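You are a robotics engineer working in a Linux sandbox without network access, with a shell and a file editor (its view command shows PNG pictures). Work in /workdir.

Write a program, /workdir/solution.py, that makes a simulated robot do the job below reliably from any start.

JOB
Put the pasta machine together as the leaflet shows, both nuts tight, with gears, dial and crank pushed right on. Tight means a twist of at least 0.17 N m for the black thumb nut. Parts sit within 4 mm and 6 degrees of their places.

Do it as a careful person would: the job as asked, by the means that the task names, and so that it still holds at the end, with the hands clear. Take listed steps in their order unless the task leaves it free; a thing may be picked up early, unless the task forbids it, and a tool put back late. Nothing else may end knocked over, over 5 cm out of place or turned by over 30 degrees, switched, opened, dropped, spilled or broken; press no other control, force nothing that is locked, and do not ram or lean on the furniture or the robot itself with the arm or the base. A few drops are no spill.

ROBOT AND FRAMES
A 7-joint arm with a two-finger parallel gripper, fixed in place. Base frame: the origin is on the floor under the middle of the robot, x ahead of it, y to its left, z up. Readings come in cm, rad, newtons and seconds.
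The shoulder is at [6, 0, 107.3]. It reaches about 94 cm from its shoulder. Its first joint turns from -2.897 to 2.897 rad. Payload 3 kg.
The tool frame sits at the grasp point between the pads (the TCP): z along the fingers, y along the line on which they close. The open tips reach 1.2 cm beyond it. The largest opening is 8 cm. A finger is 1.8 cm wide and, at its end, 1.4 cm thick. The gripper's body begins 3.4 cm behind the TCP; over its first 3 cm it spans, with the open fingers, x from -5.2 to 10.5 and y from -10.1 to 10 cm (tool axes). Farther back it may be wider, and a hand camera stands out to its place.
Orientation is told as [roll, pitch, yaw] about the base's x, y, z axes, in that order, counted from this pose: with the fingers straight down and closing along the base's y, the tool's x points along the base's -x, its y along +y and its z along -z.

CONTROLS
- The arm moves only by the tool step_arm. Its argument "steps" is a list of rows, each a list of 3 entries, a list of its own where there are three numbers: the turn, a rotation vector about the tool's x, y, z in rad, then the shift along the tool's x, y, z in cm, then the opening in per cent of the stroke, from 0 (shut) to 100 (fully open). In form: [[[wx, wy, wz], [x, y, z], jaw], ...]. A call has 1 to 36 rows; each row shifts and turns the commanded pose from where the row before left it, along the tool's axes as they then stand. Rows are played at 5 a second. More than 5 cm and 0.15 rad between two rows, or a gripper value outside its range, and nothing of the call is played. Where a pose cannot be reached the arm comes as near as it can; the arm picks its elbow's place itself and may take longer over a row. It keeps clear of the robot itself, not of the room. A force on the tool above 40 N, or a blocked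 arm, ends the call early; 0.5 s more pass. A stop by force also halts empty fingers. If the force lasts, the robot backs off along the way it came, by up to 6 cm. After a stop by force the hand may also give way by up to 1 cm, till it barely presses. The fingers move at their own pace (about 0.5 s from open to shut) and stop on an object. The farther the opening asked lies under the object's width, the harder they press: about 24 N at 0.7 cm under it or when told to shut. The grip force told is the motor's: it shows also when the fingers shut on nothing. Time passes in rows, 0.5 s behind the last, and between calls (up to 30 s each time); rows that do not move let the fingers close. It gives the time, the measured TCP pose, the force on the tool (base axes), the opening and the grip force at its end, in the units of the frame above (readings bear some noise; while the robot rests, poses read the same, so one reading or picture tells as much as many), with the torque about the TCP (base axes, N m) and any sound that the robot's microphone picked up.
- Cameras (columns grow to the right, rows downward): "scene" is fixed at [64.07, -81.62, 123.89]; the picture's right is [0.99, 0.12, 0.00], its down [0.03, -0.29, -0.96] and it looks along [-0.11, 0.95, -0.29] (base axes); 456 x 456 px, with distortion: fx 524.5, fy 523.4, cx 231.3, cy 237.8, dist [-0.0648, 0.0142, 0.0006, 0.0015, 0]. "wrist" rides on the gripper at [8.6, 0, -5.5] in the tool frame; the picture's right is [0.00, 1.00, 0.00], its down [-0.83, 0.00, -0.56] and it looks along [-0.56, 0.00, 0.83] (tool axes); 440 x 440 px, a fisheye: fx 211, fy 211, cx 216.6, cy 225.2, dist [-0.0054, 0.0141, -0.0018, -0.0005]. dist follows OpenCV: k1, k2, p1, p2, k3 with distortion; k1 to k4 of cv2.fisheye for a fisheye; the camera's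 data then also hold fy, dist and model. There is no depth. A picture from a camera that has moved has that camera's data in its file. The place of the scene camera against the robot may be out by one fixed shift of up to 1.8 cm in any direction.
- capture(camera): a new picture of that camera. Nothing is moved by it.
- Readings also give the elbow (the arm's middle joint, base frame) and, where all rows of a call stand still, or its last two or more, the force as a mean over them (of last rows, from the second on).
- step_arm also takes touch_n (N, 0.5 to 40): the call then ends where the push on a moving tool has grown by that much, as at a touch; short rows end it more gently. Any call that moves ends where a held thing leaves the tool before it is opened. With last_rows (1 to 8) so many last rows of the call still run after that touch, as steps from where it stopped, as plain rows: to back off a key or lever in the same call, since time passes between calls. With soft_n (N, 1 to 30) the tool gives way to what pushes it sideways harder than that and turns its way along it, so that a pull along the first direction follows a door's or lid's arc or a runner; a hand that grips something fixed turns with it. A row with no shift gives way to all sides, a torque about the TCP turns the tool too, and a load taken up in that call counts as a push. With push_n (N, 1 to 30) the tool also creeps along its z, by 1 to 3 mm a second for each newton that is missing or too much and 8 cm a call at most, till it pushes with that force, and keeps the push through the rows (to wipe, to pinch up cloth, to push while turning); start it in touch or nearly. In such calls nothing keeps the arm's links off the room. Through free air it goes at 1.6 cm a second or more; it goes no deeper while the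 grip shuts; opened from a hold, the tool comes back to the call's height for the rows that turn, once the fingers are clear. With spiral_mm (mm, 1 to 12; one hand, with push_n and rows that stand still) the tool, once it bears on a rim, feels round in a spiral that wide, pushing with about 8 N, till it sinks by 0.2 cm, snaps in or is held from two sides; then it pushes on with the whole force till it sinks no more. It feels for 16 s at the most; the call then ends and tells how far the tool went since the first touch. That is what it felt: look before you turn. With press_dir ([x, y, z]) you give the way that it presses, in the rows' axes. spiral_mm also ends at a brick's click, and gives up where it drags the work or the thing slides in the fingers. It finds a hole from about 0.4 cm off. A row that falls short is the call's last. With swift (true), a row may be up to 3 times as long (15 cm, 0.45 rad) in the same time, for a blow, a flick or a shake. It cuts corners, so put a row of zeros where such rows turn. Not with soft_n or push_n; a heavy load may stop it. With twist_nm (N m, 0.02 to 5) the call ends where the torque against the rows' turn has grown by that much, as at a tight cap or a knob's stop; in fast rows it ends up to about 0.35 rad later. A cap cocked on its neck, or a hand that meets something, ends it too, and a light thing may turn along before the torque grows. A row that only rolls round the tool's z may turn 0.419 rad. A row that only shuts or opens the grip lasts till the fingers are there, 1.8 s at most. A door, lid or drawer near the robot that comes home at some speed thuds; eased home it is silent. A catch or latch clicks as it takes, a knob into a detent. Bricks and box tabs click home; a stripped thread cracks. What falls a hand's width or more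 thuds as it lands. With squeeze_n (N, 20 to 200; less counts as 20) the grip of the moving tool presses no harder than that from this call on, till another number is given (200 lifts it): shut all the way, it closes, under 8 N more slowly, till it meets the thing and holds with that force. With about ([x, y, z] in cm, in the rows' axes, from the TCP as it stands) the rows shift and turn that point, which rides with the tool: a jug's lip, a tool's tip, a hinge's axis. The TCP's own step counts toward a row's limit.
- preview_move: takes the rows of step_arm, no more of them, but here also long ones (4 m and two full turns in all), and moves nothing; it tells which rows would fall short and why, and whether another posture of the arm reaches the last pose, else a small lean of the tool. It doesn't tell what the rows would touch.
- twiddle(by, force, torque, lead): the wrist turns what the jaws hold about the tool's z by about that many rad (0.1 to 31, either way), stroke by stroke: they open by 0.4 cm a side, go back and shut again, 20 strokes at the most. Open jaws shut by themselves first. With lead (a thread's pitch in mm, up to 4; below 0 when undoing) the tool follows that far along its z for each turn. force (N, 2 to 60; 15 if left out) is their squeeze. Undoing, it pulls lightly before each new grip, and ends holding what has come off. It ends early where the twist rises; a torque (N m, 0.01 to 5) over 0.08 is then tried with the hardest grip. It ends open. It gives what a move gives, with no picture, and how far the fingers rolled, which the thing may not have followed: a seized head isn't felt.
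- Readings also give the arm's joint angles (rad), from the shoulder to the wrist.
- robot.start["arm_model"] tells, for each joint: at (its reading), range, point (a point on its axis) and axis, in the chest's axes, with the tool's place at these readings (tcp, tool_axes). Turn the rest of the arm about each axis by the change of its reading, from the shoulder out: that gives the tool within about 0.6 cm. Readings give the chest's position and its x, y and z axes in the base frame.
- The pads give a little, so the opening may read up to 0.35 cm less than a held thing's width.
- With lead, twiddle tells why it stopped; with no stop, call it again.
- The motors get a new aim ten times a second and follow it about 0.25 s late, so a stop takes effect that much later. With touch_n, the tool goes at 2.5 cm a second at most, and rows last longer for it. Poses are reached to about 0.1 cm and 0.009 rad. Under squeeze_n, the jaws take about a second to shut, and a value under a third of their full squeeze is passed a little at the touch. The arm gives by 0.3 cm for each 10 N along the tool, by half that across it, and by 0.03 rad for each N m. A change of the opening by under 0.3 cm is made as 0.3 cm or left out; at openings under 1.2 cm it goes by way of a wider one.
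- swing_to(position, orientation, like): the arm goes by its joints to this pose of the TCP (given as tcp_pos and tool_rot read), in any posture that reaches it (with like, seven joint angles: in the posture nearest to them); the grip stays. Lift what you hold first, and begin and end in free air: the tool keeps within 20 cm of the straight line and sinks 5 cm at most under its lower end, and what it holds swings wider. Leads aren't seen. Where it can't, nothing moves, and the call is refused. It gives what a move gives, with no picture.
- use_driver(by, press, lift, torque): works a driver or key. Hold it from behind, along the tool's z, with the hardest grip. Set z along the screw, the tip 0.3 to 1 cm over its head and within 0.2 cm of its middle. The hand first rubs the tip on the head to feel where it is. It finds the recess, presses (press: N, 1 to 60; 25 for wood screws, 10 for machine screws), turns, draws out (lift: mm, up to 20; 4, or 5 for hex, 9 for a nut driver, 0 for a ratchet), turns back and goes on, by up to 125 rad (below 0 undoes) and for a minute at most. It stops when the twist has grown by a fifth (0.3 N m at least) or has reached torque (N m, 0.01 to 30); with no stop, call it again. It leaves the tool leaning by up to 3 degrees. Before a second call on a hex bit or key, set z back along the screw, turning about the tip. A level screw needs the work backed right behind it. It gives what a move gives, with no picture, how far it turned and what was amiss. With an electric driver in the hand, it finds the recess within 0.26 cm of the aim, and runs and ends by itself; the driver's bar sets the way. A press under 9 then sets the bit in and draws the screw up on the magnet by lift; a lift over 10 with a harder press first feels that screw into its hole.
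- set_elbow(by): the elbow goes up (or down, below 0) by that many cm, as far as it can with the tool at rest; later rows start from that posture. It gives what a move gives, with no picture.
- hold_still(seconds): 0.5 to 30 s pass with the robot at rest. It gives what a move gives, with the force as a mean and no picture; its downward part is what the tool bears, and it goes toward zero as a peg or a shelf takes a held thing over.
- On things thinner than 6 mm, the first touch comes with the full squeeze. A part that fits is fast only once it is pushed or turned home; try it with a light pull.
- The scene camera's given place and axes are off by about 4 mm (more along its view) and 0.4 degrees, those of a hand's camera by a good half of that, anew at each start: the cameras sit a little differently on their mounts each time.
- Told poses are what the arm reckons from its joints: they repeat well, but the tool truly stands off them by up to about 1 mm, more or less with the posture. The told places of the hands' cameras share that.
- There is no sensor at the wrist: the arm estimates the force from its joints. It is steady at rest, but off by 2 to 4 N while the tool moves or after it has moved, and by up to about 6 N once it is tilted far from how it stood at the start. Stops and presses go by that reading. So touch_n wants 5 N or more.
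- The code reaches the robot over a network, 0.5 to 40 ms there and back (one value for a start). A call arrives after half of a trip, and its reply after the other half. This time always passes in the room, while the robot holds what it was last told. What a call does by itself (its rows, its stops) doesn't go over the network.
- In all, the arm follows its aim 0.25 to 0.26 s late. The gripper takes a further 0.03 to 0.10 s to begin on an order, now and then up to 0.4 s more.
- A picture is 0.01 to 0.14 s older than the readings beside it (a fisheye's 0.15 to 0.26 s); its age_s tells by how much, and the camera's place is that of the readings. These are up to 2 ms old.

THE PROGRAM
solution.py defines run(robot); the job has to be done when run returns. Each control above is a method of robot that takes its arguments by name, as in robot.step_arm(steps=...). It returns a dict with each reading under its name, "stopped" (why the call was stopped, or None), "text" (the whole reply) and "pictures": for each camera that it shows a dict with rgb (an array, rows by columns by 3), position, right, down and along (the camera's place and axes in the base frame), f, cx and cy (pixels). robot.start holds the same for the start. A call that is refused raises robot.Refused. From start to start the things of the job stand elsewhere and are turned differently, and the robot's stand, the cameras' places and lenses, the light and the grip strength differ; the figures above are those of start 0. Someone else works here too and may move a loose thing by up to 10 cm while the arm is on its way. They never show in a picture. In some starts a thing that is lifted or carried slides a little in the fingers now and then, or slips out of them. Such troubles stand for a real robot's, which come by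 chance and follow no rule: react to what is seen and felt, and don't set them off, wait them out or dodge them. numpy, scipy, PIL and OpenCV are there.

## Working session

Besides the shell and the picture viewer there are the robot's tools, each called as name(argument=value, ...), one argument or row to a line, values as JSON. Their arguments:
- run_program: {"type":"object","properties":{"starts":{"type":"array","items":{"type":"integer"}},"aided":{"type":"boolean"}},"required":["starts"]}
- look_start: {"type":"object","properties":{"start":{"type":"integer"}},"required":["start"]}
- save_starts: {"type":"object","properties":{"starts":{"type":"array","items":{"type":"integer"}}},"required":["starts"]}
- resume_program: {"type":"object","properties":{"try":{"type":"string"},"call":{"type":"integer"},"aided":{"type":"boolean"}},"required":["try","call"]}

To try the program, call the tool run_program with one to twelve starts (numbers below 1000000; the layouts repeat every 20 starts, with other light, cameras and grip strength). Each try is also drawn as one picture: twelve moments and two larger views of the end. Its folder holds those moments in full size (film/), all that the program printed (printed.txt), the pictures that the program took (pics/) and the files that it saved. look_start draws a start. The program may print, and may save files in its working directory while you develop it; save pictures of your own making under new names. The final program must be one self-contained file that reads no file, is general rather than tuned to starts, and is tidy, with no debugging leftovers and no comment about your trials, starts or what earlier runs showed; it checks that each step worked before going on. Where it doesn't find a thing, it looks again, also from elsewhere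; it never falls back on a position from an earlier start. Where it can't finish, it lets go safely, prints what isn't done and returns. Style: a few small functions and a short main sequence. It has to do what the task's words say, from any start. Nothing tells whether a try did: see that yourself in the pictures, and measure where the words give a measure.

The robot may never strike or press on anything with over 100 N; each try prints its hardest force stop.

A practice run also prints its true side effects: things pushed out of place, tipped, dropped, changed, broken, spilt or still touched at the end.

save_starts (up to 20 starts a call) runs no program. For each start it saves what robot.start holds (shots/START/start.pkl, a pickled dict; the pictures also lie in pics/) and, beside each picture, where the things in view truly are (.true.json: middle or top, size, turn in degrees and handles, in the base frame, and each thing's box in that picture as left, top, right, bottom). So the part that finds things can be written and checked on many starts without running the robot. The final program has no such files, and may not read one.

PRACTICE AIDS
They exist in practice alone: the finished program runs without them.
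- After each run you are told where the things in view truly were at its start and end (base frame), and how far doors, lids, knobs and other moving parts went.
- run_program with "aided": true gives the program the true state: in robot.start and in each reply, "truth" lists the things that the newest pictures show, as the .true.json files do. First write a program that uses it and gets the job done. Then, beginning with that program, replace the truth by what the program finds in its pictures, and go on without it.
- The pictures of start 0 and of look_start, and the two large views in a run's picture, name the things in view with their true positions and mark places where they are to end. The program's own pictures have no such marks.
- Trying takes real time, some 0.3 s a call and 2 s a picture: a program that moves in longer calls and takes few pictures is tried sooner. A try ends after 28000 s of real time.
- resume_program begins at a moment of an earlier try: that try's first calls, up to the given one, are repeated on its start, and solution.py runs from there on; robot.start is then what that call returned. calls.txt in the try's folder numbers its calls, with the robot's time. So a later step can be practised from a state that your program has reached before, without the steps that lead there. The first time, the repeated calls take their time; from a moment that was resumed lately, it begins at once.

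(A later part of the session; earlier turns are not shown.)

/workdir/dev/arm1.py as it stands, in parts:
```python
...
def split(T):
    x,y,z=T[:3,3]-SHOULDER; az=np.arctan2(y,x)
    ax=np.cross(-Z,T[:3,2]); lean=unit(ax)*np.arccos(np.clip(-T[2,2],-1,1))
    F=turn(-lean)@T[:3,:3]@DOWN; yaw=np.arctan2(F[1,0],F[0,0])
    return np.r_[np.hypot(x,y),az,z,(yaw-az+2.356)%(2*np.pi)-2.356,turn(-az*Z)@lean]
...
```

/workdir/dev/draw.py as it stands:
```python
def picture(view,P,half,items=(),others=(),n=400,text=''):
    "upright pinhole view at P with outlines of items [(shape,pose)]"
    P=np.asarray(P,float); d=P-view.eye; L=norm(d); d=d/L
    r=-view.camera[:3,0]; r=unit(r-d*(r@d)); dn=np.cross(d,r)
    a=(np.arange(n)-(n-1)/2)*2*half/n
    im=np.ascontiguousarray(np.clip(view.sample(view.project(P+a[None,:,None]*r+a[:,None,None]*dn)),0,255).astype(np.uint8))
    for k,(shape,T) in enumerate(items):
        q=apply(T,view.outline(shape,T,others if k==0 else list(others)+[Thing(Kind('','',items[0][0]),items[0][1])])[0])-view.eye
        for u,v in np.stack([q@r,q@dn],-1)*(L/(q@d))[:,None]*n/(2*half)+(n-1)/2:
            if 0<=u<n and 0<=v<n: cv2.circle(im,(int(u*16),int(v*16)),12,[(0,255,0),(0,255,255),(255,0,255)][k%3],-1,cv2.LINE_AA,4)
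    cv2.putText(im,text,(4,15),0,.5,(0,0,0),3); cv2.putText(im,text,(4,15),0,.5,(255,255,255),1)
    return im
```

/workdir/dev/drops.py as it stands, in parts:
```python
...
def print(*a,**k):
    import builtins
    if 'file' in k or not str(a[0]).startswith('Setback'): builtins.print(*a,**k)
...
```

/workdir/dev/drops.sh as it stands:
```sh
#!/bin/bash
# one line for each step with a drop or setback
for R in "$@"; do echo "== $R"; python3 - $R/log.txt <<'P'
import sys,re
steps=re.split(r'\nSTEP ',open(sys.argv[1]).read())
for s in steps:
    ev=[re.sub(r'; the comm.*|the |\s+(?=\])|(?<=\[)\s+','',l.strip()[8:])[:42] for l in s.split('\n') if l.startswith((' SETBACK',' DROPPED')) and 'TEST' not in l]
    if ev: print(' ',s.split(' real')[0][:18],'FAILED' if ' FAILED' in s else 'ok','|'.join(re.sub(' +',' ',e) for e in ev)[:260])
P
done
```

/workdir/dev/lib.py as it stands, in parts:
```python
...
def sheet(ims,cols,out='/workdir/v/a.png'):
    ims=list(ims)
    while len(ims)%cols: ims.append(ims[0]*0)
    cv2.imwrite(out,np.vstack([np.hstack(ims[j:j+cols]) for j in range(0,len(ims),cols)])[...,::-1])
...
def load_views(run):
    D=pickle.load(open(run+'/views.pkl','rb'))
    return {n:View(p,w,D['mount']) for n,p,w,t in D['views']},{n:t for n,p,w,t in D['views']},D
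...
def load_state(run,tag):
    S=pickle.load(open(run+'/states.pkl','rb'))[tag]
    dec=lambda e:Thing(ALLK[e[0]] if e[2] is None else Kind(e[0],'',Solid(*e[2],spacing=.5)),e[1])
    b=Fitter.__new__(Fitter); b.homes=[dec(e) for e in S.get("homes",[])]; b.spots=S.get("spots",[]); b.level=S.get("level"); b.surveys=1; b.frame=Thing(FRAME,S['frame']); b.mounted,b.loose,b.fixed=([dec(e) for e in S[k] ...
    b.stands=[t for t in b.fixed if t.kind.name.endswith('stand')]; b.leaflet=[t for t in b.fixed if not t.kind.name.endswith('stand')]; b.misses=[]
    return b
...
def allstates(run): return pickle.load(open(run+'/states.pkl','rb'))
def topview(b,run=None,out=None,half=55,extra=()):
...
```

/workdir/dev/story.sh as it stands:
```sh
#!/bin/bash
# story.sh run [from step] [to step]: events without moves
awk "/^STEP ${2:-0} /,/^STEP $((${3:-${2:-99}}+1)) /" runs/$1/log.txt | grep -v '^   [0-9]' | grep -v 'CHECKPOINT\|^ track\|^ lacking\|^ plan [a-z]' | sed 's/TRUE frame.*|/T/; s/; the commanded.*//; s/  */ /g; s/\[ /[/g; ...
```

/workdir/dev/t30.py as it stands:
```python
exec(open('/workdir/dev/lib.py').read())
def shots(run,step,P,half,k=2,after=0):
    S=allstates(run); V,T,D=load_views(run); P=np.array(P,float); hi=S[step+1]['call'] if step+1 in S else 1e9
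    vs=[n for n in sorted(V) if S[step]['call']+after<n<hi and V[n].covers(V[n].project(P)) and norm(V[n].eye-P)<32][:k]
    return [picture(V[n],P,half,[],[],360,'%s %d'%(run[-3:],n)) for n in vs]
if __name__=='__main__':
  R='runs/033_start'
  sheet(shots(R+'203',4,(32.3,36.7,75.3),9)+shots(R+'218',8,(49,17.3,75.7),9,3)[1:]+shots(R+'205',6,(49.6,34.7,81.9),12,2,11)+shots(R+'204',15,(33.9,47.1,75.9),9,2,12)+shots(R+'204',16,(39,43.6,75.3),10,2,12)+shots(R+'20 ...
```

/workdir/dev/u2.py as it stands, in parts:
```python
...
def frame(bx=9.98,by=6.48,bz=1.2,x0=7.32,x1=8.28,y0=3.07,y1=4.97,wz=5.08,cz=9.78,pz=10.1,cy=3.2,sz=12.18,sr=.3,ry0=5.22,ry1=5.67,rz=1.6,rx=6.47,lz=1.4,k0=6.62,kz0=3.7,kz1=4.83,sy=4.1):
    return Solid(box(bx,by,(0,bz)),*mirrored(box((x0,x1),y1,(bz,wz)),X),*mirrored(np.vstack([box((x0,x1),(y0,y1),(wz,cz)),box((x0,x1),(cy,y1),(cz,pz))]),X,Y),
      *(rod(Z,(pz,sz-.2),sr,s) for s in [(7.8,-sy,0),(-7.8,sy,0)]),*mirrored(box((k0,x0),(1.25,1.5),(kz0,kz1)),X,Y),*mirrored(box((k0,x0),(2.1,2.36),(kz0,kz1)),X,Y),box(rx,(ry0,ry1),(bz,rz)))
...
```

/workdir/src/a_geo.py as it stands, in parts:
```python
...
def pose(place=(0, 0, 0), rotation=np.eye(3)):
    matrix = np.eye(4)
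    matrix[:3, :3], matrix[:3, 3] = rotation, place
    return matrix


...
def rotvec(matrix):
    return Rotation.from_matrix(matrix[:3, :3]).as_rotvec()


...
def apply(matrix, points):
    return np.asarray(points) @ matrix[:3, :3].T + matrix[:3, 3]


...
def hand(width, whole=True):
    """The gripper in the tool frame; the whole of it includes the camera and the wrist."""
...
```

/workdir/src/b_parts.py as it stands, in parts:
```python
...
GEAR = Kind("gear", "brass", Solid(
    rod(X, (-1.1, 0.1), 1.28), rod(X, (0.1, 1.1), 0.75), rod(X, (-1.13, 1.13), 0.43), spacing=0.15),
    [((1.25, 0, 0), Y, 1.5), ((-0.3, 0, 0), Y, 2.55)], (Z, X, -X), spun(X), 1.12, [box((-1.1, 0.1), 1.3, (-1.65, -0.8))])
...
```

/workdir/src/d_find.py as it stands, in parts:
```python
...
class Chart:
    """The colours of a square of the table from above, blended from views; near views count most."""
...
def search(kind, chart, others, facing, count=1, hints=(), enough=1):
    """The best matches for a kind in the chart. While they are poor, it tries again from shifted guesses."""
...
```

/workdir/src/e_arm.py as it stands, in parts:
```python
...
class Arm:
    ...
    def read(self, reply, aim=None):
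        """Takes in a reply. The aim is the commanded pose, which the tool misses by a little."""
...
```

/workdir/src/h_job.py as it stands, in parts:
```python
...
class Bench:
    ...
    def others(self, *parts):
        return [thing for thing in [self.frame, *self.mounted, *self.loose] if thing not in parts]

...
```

```bash
cd /workdir; head -30 runs/033_start214/log.txt | cut -c1-250
```

```text
   2 t12 18  [ 37.97  -0.7  100.87] F [-0.2 -0.7 -1. ] w 8.0 0.1  q [ 0.26 -0.68 -0.3   2.85 -0.23  0.97  0.18]
   4 t14 6  [ 48.62  -0.98 100.88] F [-0.9 -0.5 -0.8] w 8.0 0.1  q [ 0.33 -0.3  -0.35  2.55 -0.13  0.88  0.1 ]
   6 t33 17  [44.52 -3.72 92.08] F [ 2.4 -0.6 -1. ] w 8.0 0.1  q [ 0.2  -0.16 -0.41  2.67  0.38  0.78  0.92]
   8 t38 19  [39.08 -0.33 94.11] F [-1.3 -2.2 -1.6] w 8.0 0.1 stopped in row 16: the arm was blocked (arm near the robot's body); th q [-0.69 -0.83  1.05  3.03  1.29  0.58 -0.44] out of reach, approached as far as the arm can: row 16 (row 16: joint 4
 SETBACK stopped in row 16: the arm was blocked (arm near the robot's body); the commanded pose is now the measured one
   9 t39 5  [39.1  -0.15 94.15] F [-0.8 -0.2 -1. ] w 8.0 0.2  q [-0.69 -0.83  1.04  3.03  1.29  0.58 -0.44]
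   10 t43 7 8 [37.67 -0.01 97.84] F [-1.5  1.3 -2.5] w 8.0 0.0  q [-0.93 -1.59  1.2   3.03  1.46  1.36 -0.48]
   12 t55 6  [37.65  0.08 96.62] F [ 0.6  0.9 -0.4] w 8.0 0.1  q [-1.13 -1.3   1.17  2.82  1.11  1.44 -0.46]
   13 t58 swing_to [37.68  0.06 96.64] [37.65  0.08 96.62] None q [-0.04 -0.58  0.04  2.92  0.04  0.8   0.34]
   14 t60 7  [ 37.96  -0.64 100.88] F [-0.7 -0.6 -1.1] w 8.0 0.0  q [ 0.02 -0.66 -0.04  2.85 -0.03  0.95  0.02]
   16 t62 6  [ 48.41  -0.8  100.87] F [-1.  -0.8 -0.9] w 8.0 0.0  q [ 0.03 -0.29 -0.04  2.56 -0.02  0.87  0.01]
   18 t83 17  [44.47 -3.74 92.07] F [ 2.1 -2.6 -0.2] w 8.0 0.1  q [-0.1  -0.15 -0.1   2.66  0.43  0.8   0.88]
   20 t87 19  [38.86 -0.03 94.17] F [-1.  -0.8 -0.8] w 8.0 0.1  q [-0.77 -1.    1.18  3.03  1.41  0.73 -0.52] out of reach, approached as far as the arm can: row 16 (row 16: the arm would meet the robot's body; short by 0.4 cm and 0.07 rad)
   21 t87 6  [38.86 -0.03 94.27] F [-0.5  0.  -1. ] w 8.0 0.0  q [-0.77 -1.    1.17  3.03  1.4   0.73 -0.52] out of reach, approached as far as the arm can: row 1 (row 1: the arm would meet the robot's body; short by 0.5 cm and 0.0 rad)
   22 t88 5  [38.85 -0.07 94.26] F [-0.2 -1.1 -2.7] w 8.0 0.0 stopped in row 2: the arm was blocked (arm near the robot's body); the q [-0.77 -1.    1.17  3.03  1.4   0.73 -0.51] out of reach, approached as far as the arm can: row 2 (row 2: joint 4 a
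 SETBACK stopped in row 2: the arm was blocked (arm near the robot's body); the commanded pose is now the measured one
   23 t90 5  [38.86 -0.03 94.27] F [-0.4 -0.3 -3. ] w 8.0 0.1  q [-0.77 -1.    1.17  3.03  1.4   0.73 -0.52]
   24 t91 7 8 [38.86 -0.03 94.27] F [-0.2 -0.4 -3.1] w 8.0 0.0  q [-0.77 -1.    1.17  3.03  1.4   0.73 -0.52] out of reach, approached as far as the arm can: row 1 (row 1: the arm would meet the robot's body; short by 0.8 cm and 0.0 rad)
   26 t100 6  [38.86 -0.03 94.27] F [-0.3 -0.2 -3. ] w 8.0 0.2  q [-0.77 -1.    1.17  3.03  1.4   0.73 -0.52] out of reach, approached as far as the arm can: row 1 (row 1: the arm would meet the robot's body; short by 0.5 cm and 0.0 rad)
   27 t101 10  [38.86 -0.03 94.27] F [-0.2 -0.2 -2.9] w 8.0 0.1  q [-0.77 -1.    1.17  3.03  1.4   0.73 -0.52] out of reach, approached as far as the arm can: row 1 (row 1: the arm would meet the robot's body; short by 1.0 cm and 0.0 rad)
 SETBACK the arm can't get there
   28 t103 5  [38.86 -0.03 94.27] F [-0.1 -0.3 -3.2] w 8.0 0.0  q [-0.77 -1.    1.17  3.03  1.4   0.73 -0.52]
   29 t103 7 8 [38.86 -0.03 94.27] F [-0.2 -0.2 -3. ] w 8.0 0.0  q [-0.77 -1.    1.17  3.03  1.4   0.73 -0.52] out of reach, approached as far as the arm can: row 1 (row 1: the arm would meet the robot's body; short by 0.8 cm and 0.0 rad)
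   31 t112 6  [38.86 -0.03 94.27] F [ 0.  -0.3 -3.1] w 8.0 0.0  q [-0.77 -1.    1.17  3.03  1.4   0.73 -0.52] out of reach, approached as far as the arm can: row 1 (row 1: the arm would meet the robot's body; short by 0.5 cm and 0.0 rad)
   32 t113 10  [38.86 -0.03 94.27] F [-0.1 -0.2 -3. ] w 8.0 0.0  q [-0.77 -1.    1.17  3.03  1.4   0.73 -0.52] out of reach, approached as far as the arm can: row 1 (row 1: the arm would meet the robot's body; short by 1.0 cm and 0.0 rad)
 SETBACK the arm can't get there
   33 t115 5  [38.86 -0.03 94.27] F [-0.2 -0.2 -3. ] w 8.0 0.0  q [-0.77 -1.    1.17  3.03  1.4   0.73 -0.52]
   34 t116 7 8 [38.86 -0.03 94.27] F [ 0.  -0.3 -3.2] w 8.0 0.1  q [-0.77 -1.    1.17  3.03  1.4   0.73 -0.52] out of reach, approached as far as the arm can: row 1 (row 1: the arm would meet the robot's body; short by 0.8 cm and 0.0 rad)
   36 t124 6  [38.86 -0.03 94.27] F [-0.1 -0.2 -2.9] w 8.0 0.0  q [-0.77 -1.    1.17  3.03  1.4   0.73 -0.52] out of reach, approached as far as the arm can: row 1 (row 1: the arm would meet the robot's body; short by 0.5 cm and 0.0 rad)
   37 t125 10  [38.86 -0.03 94.27] F [-0.1 -0.1 -3. ] w 8.0 0.0  q [-0.77 -1.    1.17  3.03  1.4   0.73 -0.52] out of reach, approached as far as the arm can: row 1 (row 1: the arm would meet the robot's body; short by 1.0 cm and 0.0 rad)
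```

```bash
cd /workdir; dev/story.sh 033_start209 15 15 | head -30; awk '/^STEP 15 /,/^STEP 16 /' runs/033_start209/log.txt | grep '^   [0-9]' | sed -n '12,40p' | cut -c1-130 | sed 's/  */ /g'; dev/drops.sh runs/033* | grep -c ' ok \[*\| FAILED'; dev/drops.sh runs/033* | cut -c1-200
```

```text
STEP 15 dial
 locate dial [8.32 62.21 77.18] sc 0.86 tilt 0.0
 DROPPED dial at [-25.09 -5.02 8.43]
 SETBACK the part has slipped out of the fingers
 locate dial [21.56 59.14 76.6 ] sc 0.88 tilt 90.0
 locate dial [21.55 59.12 76.69] sc 0.88 tilt 90.0
 SETBACK something is in the way
 FAILED T 
 SETBACK something is in the way
STEP 16 crank
 584 t1645 5 [21.21 62.5 82.91] F [-2.4 1.1 1.9] w 0.59 0.2 q [ 1.13 0.86 0.32 1.4 -0.35 1.34 -0.86]
 585 t1648 7 8 [21.1 64.17 86.55] F [-1.9 0.7 2. ] w 0.59 0.0 q [ 1.15 0.86 0.33 1.3 -0.34 1.44 -0.87]
 586 t1653 24 [39.9 45.5 91.54] F [-2.2 0.4 0.9] w 8.01 0.0 q [ 0.85 0.27 0.08 2.15 -0.04 0.72 0.19]
 588 t1655 9 [54.04 48.05 91.52] F [-3.2 0. 2.6] w 8.01 0.0 q [ 0.78 0.56 0.01 1.67 -0.01 0.9 0.03]
 590 t1660 12 [26.97 56.07 91.49] F [-1. 2.1 2.3] w 8.01 0.0 q [ 0.99 0.36 0.23 2.03 -0.11 0.77 -0.04]
 592 t1663 10 [15.8 69.13 91.54] F [-1.6 -1.5 1.2] w 8.01 0.1 q [ 1.24 0.64 0.23 1.57 -0.17 0.95 0.2 ]
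 594 t1668 11 [27.24 53.01 91.56] F [-1.3 0.5 1.8] w 8.01 0.1 q [ 0.97 0.29 0.22 2.13 -0.09 0.74 -0.06]
 596 t1670 10 [16.23 66.26 91.49] F [-2.5 -0.1 2.5] w 8.01 0.1 q [ 1.19 0.56 0.26 1.71 -0.18 0.9 0.21]
 598 t1681 20 [19.33 61.61 91.37] F [-2.7 -0.1 2.3] w 4.79 0.1 q [ 1.39 0.81 0.19 1.3 -0.62 1.7 -0.57]
 599 t1686 14 8 [19.38 61.6 80.18] F [-2. 1. 2.8] w 4.79 0.1 q [ 1.4 0.99 0.17 1.27 -0.65 1.56 -0.5 ]
 601 t1688 6 8 [20.83 59.95 77.97] F [-4.2 1.7 -0.5] w 4.79 0.1 q [ 1.38 0.98 0.16 1.34 -0.66 1.5 -0.48]
 602 t1690 3 8 [21.18 59.5 77.38] F [-3.6 2. 0.8] w 4.79 0.1 q [ 1.37 0.98 0.16 1.36 -0.67 1.48 -0.48]
 603 t1691 5 [21.18 59.5 77.42] F [-2.9 1.3 0.1] w 3.11 39.9 q [ 1.37 0.98 0.16 1.37 -0.67 1.48 -0.48]
 604 t1693 6 25 [21.19 59.54 80.41] F [-1.9 0.8 -1.5] w 3.11 40.0 q [ 1.36 0.92 0.17 1.39 -0.66 1.51 -0.49]
 605 t1698 25 [31.77 60.26 85.52] F [-1.3 2.8 0.7] w 3.11 39.9 q [ 1.4 1.39 -0.28 0.44 -0.25 2.07 1.65] out of reach, a
 606 t1702 15 [31.75 60.23 97.74] F [-1. 0.7 1.5] w 3.11 40.6 q [ 1.37 0.42 -0.23 1.75 0.11 0.98 1.54]
 607 t1703 swing_to [31.75 60.23 97.73] [31.75 60.23 97.74] None q [ 1.37 0.42 -0.23 1.75 0.1 0.98 1.54]
 608 t1706 15 [32.32 60.35 93.86] F [-3.5 2.2 0.6] w 3.11 40.4 q [ 1.43 1.22 -0.35 0.55 -0.21 2.1 1.71]
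 609 t1710 14 8 [32.22 60.44 85.24] F [-1.7 3.3 2.1] w 3.11 40.0 q [ 1.43 1.41 -0.44 0.43 -0.09 2.05 1.75] out of reach, 
 610 t1712 5 8 [32.21 60.25 84.31] F [-1. 2.4 1.2] w 3.11 39.8 q [ 1.46 1.4 -0.52 0.51 -0.02 2. 1.74] out of reach, a
 611 t1716 17 [31.45 40.89 93.65] F [-3.4 2.6 0.5] w 3.11 40.6 q [ 1.89 0.51 -0.73 1.95 -0.25 1.48 1.79]
 612 t1718 16 8 [31.41 40.91 89.93] F [-7.7 -3.3 7. ] w 3.11 39.3 stopped in row 5: the force on the tool changed by as much as
 613 t1720 7 [31.55 40.81 93.66] F [-1.7 1.4 -0.5] w 3.11 39.8 q [ 1.87 0.5 -0.72 1.96 -0.26 1.48 1.79]
 614 t1722 17 8 [31.55 40.78 89.98] F [-2.1 0.4 0.2] w 3.11 39.9 stopped in row 5: the force on the tool changed by as much as
 615 t1725 7 [31.51 40.9 93.72] F [-2.7 2.1 0.9] w 3.11 40.1 q [ 1.86 0.5 -0.7 1.95 -0.27 1.48 1.8 ]
 616 t1727 17 8 [31.46 40.88 89.88] F [-13.3 -8.6 16.8] w 3.11 39.8 stopped in row 5: the force on the tool changed by as much
 617 t1729 6 [31.52 40.94 93.66] F [-2.2 2.2 1.1] w 3.11 40.0 q [ 1.84 0.49 -0.68 1.95 -0.27 1.49 1.8 ]
 618 t1731 17 8 [31.5 40.82 90.05] F [-2.4 2.2 2.9] w 3.11 39.9 stopped in row 5: the force on the tool changed by as much as
 619 t1733 7 [31.52 40.88 93.6 ] F [-3.4 0.5 1.2] w 3.11 40.1 q [ 1.83 0.49 -0.67 1.95 -0.28 1.49 1.81]
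43
== runs/033_start202
  0 flour catcher ok flour catcher at [-0.07 -8.81 3.58]
  2 wiper ok wiper at [-20.04 25.26 8.39]|part has slipped out of fingers
  3 lower bearing ok lower bearing at [-26.88 1.99 8.16]|part has slipped out of fingers
  5 roller ok roller is not seated
  7 upper bearing ok upper bearing has moved
  9 cover ok frame is not where it was|frame is not where it was
  10 thumb nut ok something is in way|thumb nut at [20.59 -11.84 11.72]|part has slipped out of fingers
  11 thumb nut FAILED something is in way|thumb nut at [2.04 1.08 17.1]|part has slipped out of fingers|thumb nut can't be gripped as it lies|thumb nut can't be gripped as it lies|thumb nut is not whe
  14 gear ok gear is not in fingers|gear does not sit in fingers as it should|gear does not sit in fingers as it should|gear does not sit in fingers as it should
  15 dial ok dial at [-15.7 1.65 8.57]|part has slipped out of fingers
  16 crank ok crank at [-22.12 7.3 7.26]|part has slipped out of fingers
== runs/033_start203
  0 flour catcher ok flour catcher at [-1.1 -5.37 17.28]|part has slipped out of fingers|flour catcher is not where it was|flour catcher can't be gripped as it lies|flour catcher can't be gripped as i
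  1 wiper ok wiper at [-30.36 12.59 8.17]|part has slipped out of fingers
  3 lower bearing ok lower bearing at [-21.2 -2.43 8.22]|part has slipped out of fingers|something is in way
  4 lower bearing FAILED something is in way|something is in way|something is in way|something is in way|something is in way
== runs/033_start204
  8 upper bearing ok part has slipped out of fingers
  10 thumb nut ok thumb nut at [23.91 -8.14 9.67]|part has slipped out of fingers
  11 thumb nut ok thumb nut at [16.32 -0.3 13.78]|part has slipped out of fingers
  14 gear ok gear at [21.81 -5.69 8.21]|part has slipped out of fingers
  15 dial FAILED dial at [-14.06 1.81 8.07]|part has slipped out of fingers|something is in way|something is in way|something is in way|something is in way
  16 crank FAILED crank at [-15.43 3.64 7.54]|part has slipped out of fingers|crank can't be gripped as it lies|crank can't be gripped as it lies|crank can't be gripped as it lies|crank can't be gripp
== runs/033_start205
  0 flour catcher ok flour catcher at [-7.23 13.87 19.99]|part has slipped out of fingers
  2 wiper ok wiper at [-32.58 4.17 22.62]|part has slipped out of fingers
  6 roller FAILED roller at [-0.11 2. 12.58]|part has slipped out of fingers|roller can't be gripped as it lies|roller can't be gripped as it lies|roller can't be gripped as it lies|roller can't be gr
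== runs/033_start209
  1 wiper ok wiper at [0.1 1.78 14.8]|part has slipped out of fingers
  5 roller ok roller at [15.67 3.48 15.19]|part has slipped out of fingers
  11 thumb nut FAILED thumb nut at [0.48 4.47 16.65]|part has slipped out of fingers|thumb nut is not where it was|thumb nut can't be gripped as it lies|thumb nut can't be gripped as it lies|thumb nut
  15 dial FAILED dial at [-25.09 -5.02 8.43]|part has slipped out of fingers|something is in way|something is in way|something is in way|something is in way|something is in way|something is in way|som
  16 crank FAILED part has slipped out of fingers|crank is not where it was|crank can't be gripped as it lies|crank can't be gripped as it lies|crank can't be gripped as it lies
== runs/033_start214
     2 t12 18  [ 37. ok stopped in row 16: arm was blocked (arm ne|stopped in row 2: arm was blocked (arm nea|arm can't get there|arm can't get there|arm can't get there
== runs/033_start217
  0 flour catcher ok flour catcher at [3.29 -8.36 6.85]|part has slipped out of fingers
  4 lower bearing ok lower bearing at [0.97 2.25 17.36]|part has slipped out of fingers|lower bearing has moved
  6 roller ok roller at [21.87 12.9 8.52]|part has slipped out of fingers
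  9 cover ok frame is not where it was|cover at [9.63 2.15 16.37]|part has slipped out of fingers
  11 thumb nut ok thumb nut at [-15.45 -10.59 1.9]
  12 hopper ok hopper at [7.5 15.74 11.01]|part has slipped out of fingers
  13 gear FAILED gear at [18.34 -0.15 8.2]|part has slipped out of fingers|something is in way|gear is not seated|gear can't be gripped as it lies|gear can't be gripped as it lies
  14 gear ok gear has moved|gear can't be gripped as it lies|gear is not where it was|gear at [10.83 -1.73 8.28]
  15 dial ok dial at [-35.54 -7.41 6.48]|part has slipped out of fingers
  16 crank ok crank at [-20.29 3.69 7.76]|part has slipped out of fingers
== runs/033_start218
  2 wiper ok wiper at [-0.13 -1.75 13.03]|part has slipped out of fingers
  7 upper bearing ok upper bearing at [-13.82 0.61 14.72]|part has slipped out of fingers|upper bearing has moved
  8 upper bearing FAILED upper bearing has moved|upper bearing has moved|upper bearing can't be gripped as it lies|upper bearing can't be gripped as it lies|upper bearing can't be gripped as it lies
```

```bash
cd /workdir; cat > dev/t31.py <<'E'
exec(open('/workdir/dev/lib.py').read())
run='runs/033_start209'; b=load_state(run,15); print(b.frame.place,rotvec(b.frame.pose),b.spots)
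V,T,D=load_views(run)
print([n for n in V if 595<n<640])
cv2.imwrite('v/a.png',cv2.resize(np.ascontiguousarray(topview(b,run)[...,::-1]),None,fx=1.5,fy=1.5))
E
python3 dev/t31.py; awk '/^STEP 15 /,/^STEP 16 /' runs/033_start209/log.txt | grep 'plan'; dev/story.sh 033_start217 13 14; dev/story.sh 033_start202 14 14; dev/story.sh 033_start202 9 10
```

```text
[42.286 47.989 74.483] [ 0.   0.  -0.8] [array([31.764, 40.204, 74.5  ]), array([45.014, 27.204, 74.5  ]), array([35.014, 32.704, 74.5  ]), array([26.014, 44.204, 74.5  ]), array([50.764, 33.204, 74.5  ])]
[597, 600, 626, 628, 631, 638]
 plan dial w 3.2 tcp in part [-0.41  0.    0.77] picktilt 15 room 0.36 lean [-15.  29.] cam [1. 0.] end [-10.07   1.35   7.42]
 plan dial w 3.2 tcp in part [-0.41  0.    0.77] picktilt 15 room 0.34 lean [-15.  29.] cam [1. 0.] end [-10.07   1.35   7.42]
 plan dial w 3.2 tcp in part [-0.36  0.    0.58] picktilt 17 room 1.00 lean [-15.  29.] cam [1. 0.] end [-10.07   1.35   7.42]
 plan dial w 3.2 tcp in part [-0.77  0.    0.57] picktilt 45 room 0.81 lean [-45.  21.] cam [-1. -0.] end [-10.07   1.35   7.42]
STEP 13 gear
 locate gear [48.03 18.18 76.9 ] sc 0.82 tilt 0.0
 DROPPED gear at [18.34 -0.15 8.2 ]
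 SETBACK the part has slipped out of the fingers
 locate gear [46.93 24.36 76.9 ] sc 0.50 tilt 0.0
 locate gear [46.95 24.99 75.82] sc 0.63 tilt 27.0
 SETBACK something is in the way
 locate gear [52.15 13.9 76.9 ] sc 0.83 tilt 0.0
 INSPECT gear off [-0.12 -0.8 0.85] [0.5 -0.6 -0.2] sc 0.55 0.60 [35.83 40.44 74.45] T [9.45 1.3 7.4 ] y-90 t90
 SETBACK the gear is not seated
 plan NONE gear
 INSPECT gear off [-0.15 -0.82 0.84] [0.5 -0.6 -0.6] sc 0.53 0.59 [35.84 40.42 74.45] T [9.45 1.3 7.4 ] y-90 t90
 INSPECT gear off [-0.14 -0.8 0.8 ] [0.5 -0.6 -0.6] sc 0.52 0.69 [35.84 40.43 74.45] T [9.45 1.3 7.4 ] y-90 t90
 plan NONE gear
 detour NONE
 SETBACK the gear can't be gripped as it lies
 plan NONE gear
 INSPECT gear off [-0.18 -0.78 0.8 ] [0.5 -0.5 -0.6] sc 0.52 0.70 [35.83 40.42 74.45] T [9.45 1.3 7.4 ] y-90 t90
 INSPECT gear off [-0.13 -0.78 0.8 ] [0.5 -0.5 -0.6] sc 0.56 0.69 [35.83 40.42 74.45] T [9.45 1.3 7.4 ] y-90 t90
 plan NONE gear
 detour NONE
 SETBACK the gear can't be gripped as it lies
 FAILED T [9.45 1.3 7.4 ] y-90 t90
STEP 14 gear
 seek [(([46.64, 25.14, 76.02]), 0.46), (([44.4 , 35.42, 76.9 ]), 0.34)]
 locate gear [45.78 24.33 78.73] sc 0.60 tilt 26.0
 SETBACK the gear has moved
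 plan NONE gear
 locate gear [46.69 25.08 75.67] sc 0.56 tilt 83.0
 plan NONE gear
 detour NONE
 SETBACK the gear can't be gripped as it lies
 plan NONE gear
 SETBACK the gear is not where it was
 locate gear [46.91 24.92 75.84] sc 0.53 tilt 0.0
 DROPPED gear at [10.83 -1.73 8.28]
 INSPECT gear off [-0.13 0.02 -0.26] [0.2 0.2 0.1] sc 0.45 0.62 [35.88 40.42 74.45] T [9.5 -1.25 7.4 ] y91 t90; [9.45 1.3 7.4 ] y-90 t90
STEP 15 dial
STEP 14 gear
 locate gear [54.24 5.54 76.9 ] sc 0.66 tilt 0.0
 SETBACK the gear is not in the fingers
 locate gear [53.65 5.32 76.9 ] sc 0.66 tilt 0.0
 SETBACK the gear does not sit in the fingers as it should
 put_down [51.06 10.63 76.92] up [-0. 0. -1.]
 locate gear [51.11 9.14 76.89] sc 0.65 tilt 0.0
 SETBACK the gear does not sit in the fingers as it should
 put_down [51.11 9.13 76.86] up [0. -0. 1.]
 locate gear [51.65 9.76 76.89] sc 0.69 tilt 0.0
 SETBACK the gear does not sit in the fingers as it should
 put_down [51.68 9.75 76.87] up [0. 0. -1.]
 locate gear [50.93 9.64 76.88] sc 0.69 tilt 0.0
 INSPECT gear off [-0.11 -0.05 -0.18] [-0.2 -0.2 -0.2] sc 0.64 0.85 [36.91 32.41 74.56] T [9.45 1.44 7.4 ] y-90 t90; [9.36 -1.29 7.4 ] y-90 t90
STEP 15 dial
STEP 9 cover
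 locate cover [61.54 10.66 76.41] sc 0.96 tilt 0.0
 SETBACK the frame is not where it was
 put_down [61.55 10.66 76.41] up [0. -0. 1.]
 locate cover [61.59 10.64 76.4 ] sc 0.95 tilt 0.0
 SETBACK the frame is not where it was
 put_down [61.55 10.66 76.41] up [0. -0. 1.]
 locate cover [61.59 10.75 76.38] sc 0.98 tilt 0.0
 INSPECT cover off [-0.12 -0. 0.02] [-0.5 0.2 -0.2] sc 0.88 0.79 [37.06 32.46 74.56] T [-0.09 -0.04 10.3 ] y0 t0
STEP 10 thumb nut
 locate thumb nut [53.5 -1.8 75.32] sc 0.89 tilt 12.0
 SETBACK something is in the way
 locate thumb nut [57.72 -5.3 75.98] sc 0.94 tilt 0.0
 DROPPED thumb nut at [20.59 -11.84 11.72]
 SETBACK the part has slipped out of the fingers
 locate thumb nut [53.03 12.15 76.21] sc 0.88 tilt 35.0
 locate thumb nut [53.02 12.16 76.13] sc 0.87 tilt 32.0
 INSPECT thumb nut off [0.05 -0.05 0.59] [1.3 -0.3 0.1] sc 0.74 0.84 [37. 32.48 74.56] T 
 INSPECT thumb nut off [0.07 -0.06 -0.04] [-0. 0. 6.4] sc 0.84 0.79 [36.94 32.45 74.56] T 
STEP 11 thumb nut
```

View /workdir/v/a.png

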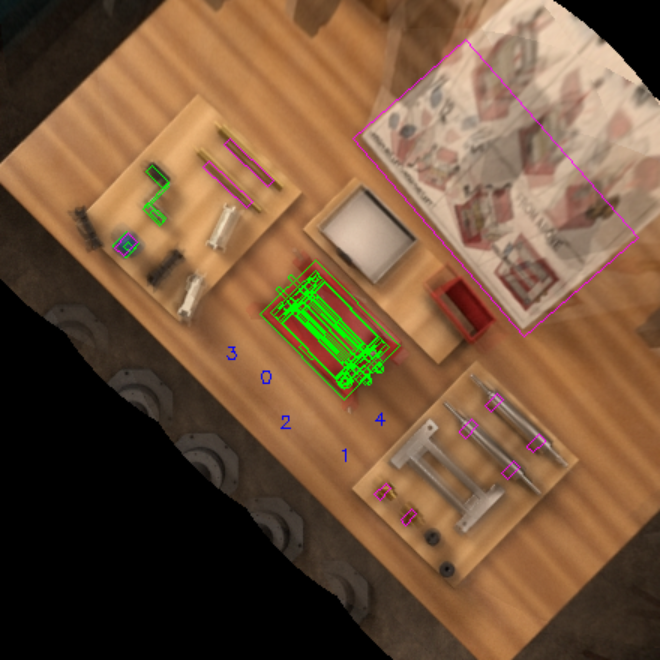

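```bash
cd /workdir; cat dev/show.sh; cat > dev/t32.py <<'E'
exec(open('/workdir/dev/t30.py').read().split("if __name__")[0])
R='runs/033_start'
b=load_state(R+'217',14); P=apply(b.frame.pose,(9.5,1.35,7.4))
S=allstates(R+'217'); print(S[13]['call'],S[14]['call']); S=allstates(R+'202'); print(S[14]['call'],S[15]['call'])
sheet(shots(R+'217',13,P,4,8,28)[:8]+shots(R+'202',14,(54,5.5,76.9),3.5,4),4)
E
python3 dev/t32.py; awk '/^STEP 13 /,/not seated/' runs/033_start217/log.txt | tail -22 | cut -c1-120 | sed 's/  */ /g'
```

```text
show () 
{ 
    awk "/^STEP $2 /,/^STEP $(($2+1)) /" runs/$1/log.txt | sed 's/ q \[.*\]//; s/stopped in row/stop/; s/: the force on the.*//; s/TRUE frame//' | cut -c1-190
}
608 703
705 825
 plan gear w 1.5 tcp in part [ 1.46 0. -0.77] picktilt 15 room 0.62 lean [15. 29.] cam [ 1. -0.] end [9.55 1.35 7.42]
 652 t1986 24 [53.75 12.14 91.15] F [0.3 0.2 0.6] w 2.74 0.1 q [-0.33 0.17 0.52 2.31 0.18 0.82 -2.24]
 653 t1990 12 8 [53.78 12.1 81.54] F [-0.6 -1.5 1. ] w 2.74 0.1 q [-0.32 0.42 0.5 2.32 0.04 0.6 -2.19]
 655 t1993 6 8 [53.28 12.7 78.46] F [ 0.7 -0.5 0.9] w 2.74 0.1 q [-0.29 0.49 0.47 2.32 0.01 0.53 -2.16]
 656 t1994 3 8 [53.12 12.88 77.72] F [ 0.8 0. -0.2] w 2.74 0.1 q [-0.28 0.51 0.46 2.32 0. 0.51 -2.15]
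 657 t1996 5 [53.12 12.87 77.72] F [ 0.5 -0.1 0.2] w 1.46 36.2 q [-0.28 0.51 0.46 2.32 0. 0.51 -2.15]
 658 t1998 6 25 [53.14 12.88 80.68] F [-0.6 -0.6 -1.4] w 1.46 36.0 q [-0.31 0.43 0.5 2.33 0.04 0.57 -2.16]
 659 t2001 15 [49.13 30.78 83.06] F [-0.3 0.2 0.3] w 1.46 36.0 q [ 0.14 0.68 0.48 1.8 -0.14 1.29 -1.62]
 track gear [14.82 1.45 7.97] [-0. 0.2 -0. ] hold [-1.19 -0. 1.14] frame [36.03 40.62 74.45] sc 0.41 0.59
 661 t2003 5 8 [47.34 32.42 82.48] F [ 0.6 -0.2 0. ] w 1.46 36.2 q [ 0.16 0.68 0.49 1.83 -0.13 1.26 -1.59]
 track gear [12.59 1.34 7.45] [-0. 0.2 -0.3] hold [-1.09 0. 1.1 ] frame [35.95 40.63 74.45] sc 0.47 0.56
 663 t2005 3 8 [47.27 32.53 82.48] F [-0.1 0.2 -0.6] w 1.46 35.2 q [ 0.16 0.68 0.5 1.83 -0.13 1.26 -1.59]
 664 t2006 17 8 [46.84 32.9 82.54] F [ 1.2 -2. -0.3] w 1.46 36.1 stopped in row 5: the force on the tool changed by 
 lacking 2.34
 665 t2016 3 spiral [44.56 33.91 82.96] F [ 7.6 -4.9 -10.9] w 1.46 35.7 q [ 0.18 0.63 0.52 1.91 -0.11 1.22 -1.5
 lacking -0.00
 666 t2019 5 [44.56 33.88 82.78] F [ 1.1 0.2 -0.8] w 2.16 0.0 q [ 0.18 0.64 0.52 1.9 -0.11 1.22 -1.55]
 667 t2021 6 8 [46.46 34.82 86.68] F [ 0. -1.6 0.8] w 2.16 0.2 q [ 0.17 0.62 0.53 1.82 -0.09 1.32 -1.56]
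 668 t2026 20 [40.55 31.68 91.44] F [ 2.5 0.1 -0.1] w 7.99 0.1 q [ 0.28 0.03 0.46 2.5 -0.02 0.62 -0.07]
 670 t2028 9 [54.63 34.91 91.42] F [ 0.1 -0.6 0.9] w 7.99 0.2 q [ 0.27 0.37 0.36 2.03 -0.19 0.77 -0.07]
 INSPECT gear off [-0.12 -0.8 0.85] [ 0.5 -0.6 -0.2] sc 0.55 0.60 [35.83 40.44 74.45] TRUE frame [35.9, 40.4] -46.0 | 
 SETBACK the gear is not seated
```

View /workdir/v/a.png

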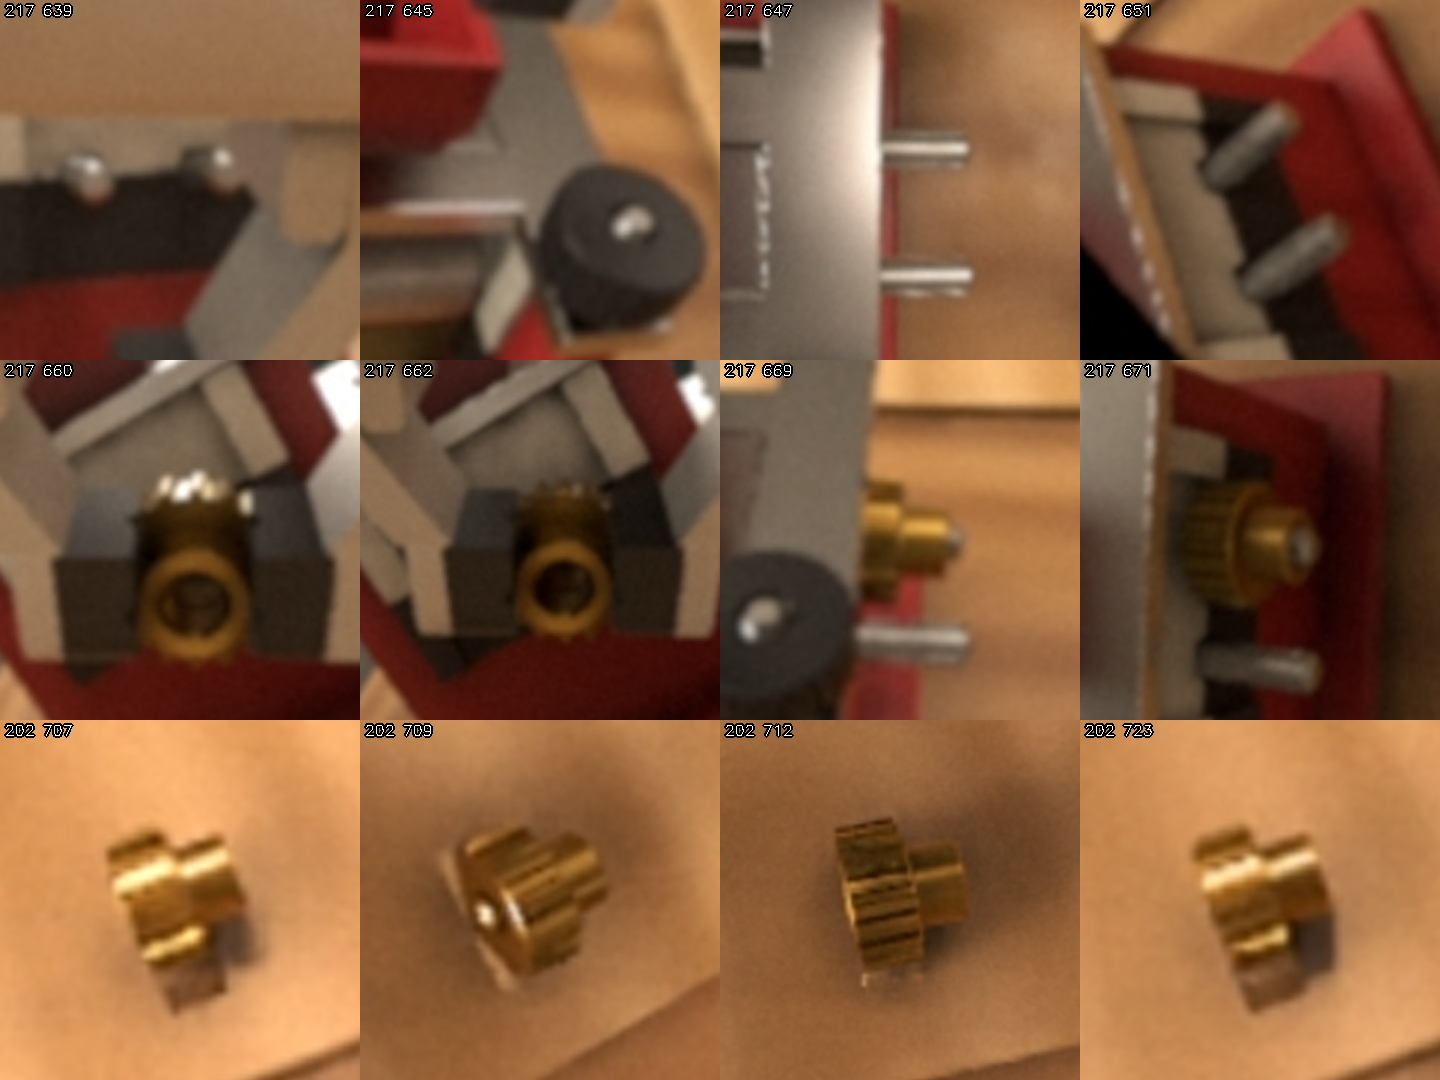

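```bash
cd /workdir; awk '/^STEP 14 /,/^STEP 15 /' runs/033_start202/log.txt | grep -v '^   [0-9].* w [2-8]\.' | cut -c1-130 | sed 's/  */ /g; s/ q \[.*//' | head -40; python3 - <<'E'
import cv2,glob,numpy as np,pytesseract
E
ls runs/033_start202/
```

```text
STEP 14 gear real 2950 cpu 490
 plan gear w 1.5 tcp in part [ 1.46 0. -0.77] picktilt 15 room 0.65 lean [ 15. -29.] cam [1. 0.] end [ 9.55 -1.35 7.42]
 locate gear [54.24 5.54 76.9 ] sc 0.66 tilt 0.0
 plan gear w 1.5 tcp in part [1.46 0. 0.77] picktilt 15 room 0.59 lean [ 15. -29.] cam [-1. -0.] end [ 9.55 -1.35 7.42]
 SETBACK the gear is not in the fingers
 plan gear w 1.5 tcp in part [ 1.46 0. -0.77] picktilt 15 room 0.61 lean [ 15. -29.] cam [-1. -0.] end [ 9.55 -1.35 7.42]
 locate gear [53.65 5.32 76.9 ] sc 0.66 tilt 0.0
 plan gear w 1.5 tcp in part [ 1.46 0. -0.77] picktilt 15 room 0.44 lean [ 15. -29.] cam [-1. -0.] end [ 9.55 -1.35 7.42]
 731 t1940 5 [55.28 5.98 78.13] F [3.3 0.2 8.9] w 1.34 26.3
 732 t1942 5 25 [55.05 5.87 80.75] F [-0.8 -0.6 -1.7] w 1.34 26.9
 733 t1947 24 [51.59 24.51 83.07] F [ 1. -1.5 0.4] w 1.34 26.9
 SETBACK the gear does not sit in the fingers as it should
 735 t1951 15 [51.96 9.07 82.96] F [-0.4 -0.5 -1.9] w 1.34 27.2
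 736 t1953 4 8 [51.92 9.1 81.06] F [-0.5 -0.7 -0.1] w 1.34 27.6
 738 t1954 4 8 [51.95 9.1 79.65] F [ 0.8 -1. 1.3] w 1.34 26.7
 739 t1957 12 8 [52.12 9.03 78.38] F [ 0.3 -2.9 0.6] w 1.32 26.5 stopped in row 10: the force on the tool changed by as much a
 put_down [51.06 10.63 76.92] up [-0. 0. -1.]
 plan gear w 1.5 tcp in part [1.41 0. 0.58] picktilt 15 room 0.66 lean [ 15. -43.] cam [-1. -0.] end [ 9.55 -1.35 7.42]
 locate gear [51.11 9.14 76.89] sc 0.65 tilt 0.0
 plan gear w 1.5 tcp in part [1.41 0. 0.58] picktilt 15 room 0.60 lean [ 15. -43.] cam [-1. -0.] end [ 9.55 -1.35 7.42]
 757 t2014 5 [52.14 8.15 77.53] F [ 1.9 -1.3 1.6] w 1.37 27.0
 758 t2016 6 25 [52.07 8.18 80.39] F [-0.1 -0.5 -1.6] w 1.37 26.6
 759 t2020 17 [51.27 24.68 85.72] F [-0.3 -2.5 -1.9] w 1.37 27.0
 760 t2023 6 8 [51.23 24.67 82.43] F [ 1.4 -1.7 1.2] w 1.37 27.2
 SETBACK the gear does not sit in the fingers as it should
 762 t2027 18 [52.1 8.17 82.43] F [ 1.3 -0.2 -0.7] w 1.37 27.1
 763 t2029 4 8 [52.13 8.21 80.5 ] F [ 0.3 -0.9 -0.2] w 1.37 27.0
 765 t2030 4 8 [52.15 8.13 78.99] F [-0.1 -0.6 0.8] w 1.37 26.8
 766 t2033 12 8 [52.19 8.1 77.51] F [ 0.2 -0.9 0.8] w 1.37 26.7 stopped in row 11: the force on the tool changed by as much a
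 put_down [51.11 9.13 76.86] up [ 0. -0. 1.]
 plan gear w 1.5 tcp in part [ 1.41 0. -0.58] picktilt 15 room 0.59 lean [ 15. -43.] cam [-1. -0.] end [ 9.55 -1.35 7.42]
 locate gear [51.65 9.76 76.89] sc 0.69 tilt 0.0
 plan gear w 1.5 tcp in part [ 1.41 0. -0.58] picktilt 15 room 0.68 lean [ 15. -43.] cam [-1. -0.] end [ 9.55 -1.35 7.42]
 784 t2090 5 [52.58 8.71 77.4 ] F [ 0.4 -2.5 1.3] w 1.15 26.7
 785 t2092 6 25 [52.56 8.73 80.4 ] F [ 0.5 -0.2 -1.7] w 1.15 26.3
 786 t2096 17 [51.35 24.8 85.65] F [ 0.9 -3.6 -0.4] w 1.15 27.1
 787 t2098 6 8 [51.39 24.76 82.31] F [ 1.7 -2.1 1.3] w 1.15 27.2
 SETBACK the gear does not sit in the fingers as it should
 789 t2102 18 [52.63 8.75 82.3 ] F [ 0.6 0.6 -1.7] w 1.15 26.8
 790 t2104 4 8 [52.58 8.73 80.39] F [ 0.4 -1.1 1.4] w 1.15 27.4
calls.txt
film
film.png
log.txt
pics
printed.txt
sheet0.jpg
sheet1.jpg
sheet2.jpg
sheet3.jpg
sheet4.jpg
sheet5.jpg
solution.py
states.pkl
views.pklTraceback (most recent call last):
  File "<stdin>", line 1, in <module>
ModuleNotFoundError: No module named 'pytesseract'
```

```bash
cd /workdir; cat > dev/t33.py <<'E'
exec(open('/workdir/dev/t30.py').read().split("if __name__")[0])
run='runs/033_start202'; b=load_state(run,14); V,T,D=load_views(run)
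ns=[n for n in sorted(V) if 705<n<825]; print(ns)
ims=[]
part=[p for p in b.loose if p.kind is GEAR][0]; print(part.pose)
views=[V[707],V[709]]
f=search(GEAR,Chart(views,part.place,14),b.others(part),b.frame.pose[:3,0],hints=[part.pose]); print(f[0].pose,f[0].score)
for n in (707,709,712): ims.append(picture(V[n],part.place,3,[(GEAR.shape,f[0].pose)],[],300,str(n)))
for n in ns:
    if V[n].hand.shape is not hand(7.9,False) and D['views'][[v[0] for v in D['views']].index(n)][2]<2.6:
        ims.append(picture(V[n],V[n].tool[:3,3],3.5,[],[],300,str(n)))
sheet(ims[:12],4)
E
python3 dev/t33.py
```

```text
[707, 709, 712, 719, 721, 723, 725, 728, 734, 737, 745, 747, 749, 751, 754, 761, 764, 772, 774, 776, 778, 781, 788, 791, 799, 801, 803, 805, 808, 814, 816, 822, 824]
[[ 0.996  0.086  0.    54.038]
 [-0.086  0.996 -0.     5.009]
 [-0.     0.     1.    76.906]
 [ 0.     0.     0.     1.   ]]
[[ 0.929 -0.369 -0.    53.928]
 [ 0.369  0.929  0.     5.44 ]
 [ 0.    -0.     1.    76.906]
 [ 0.     0.     0.     1.   ]] 0.6800819842059173
```

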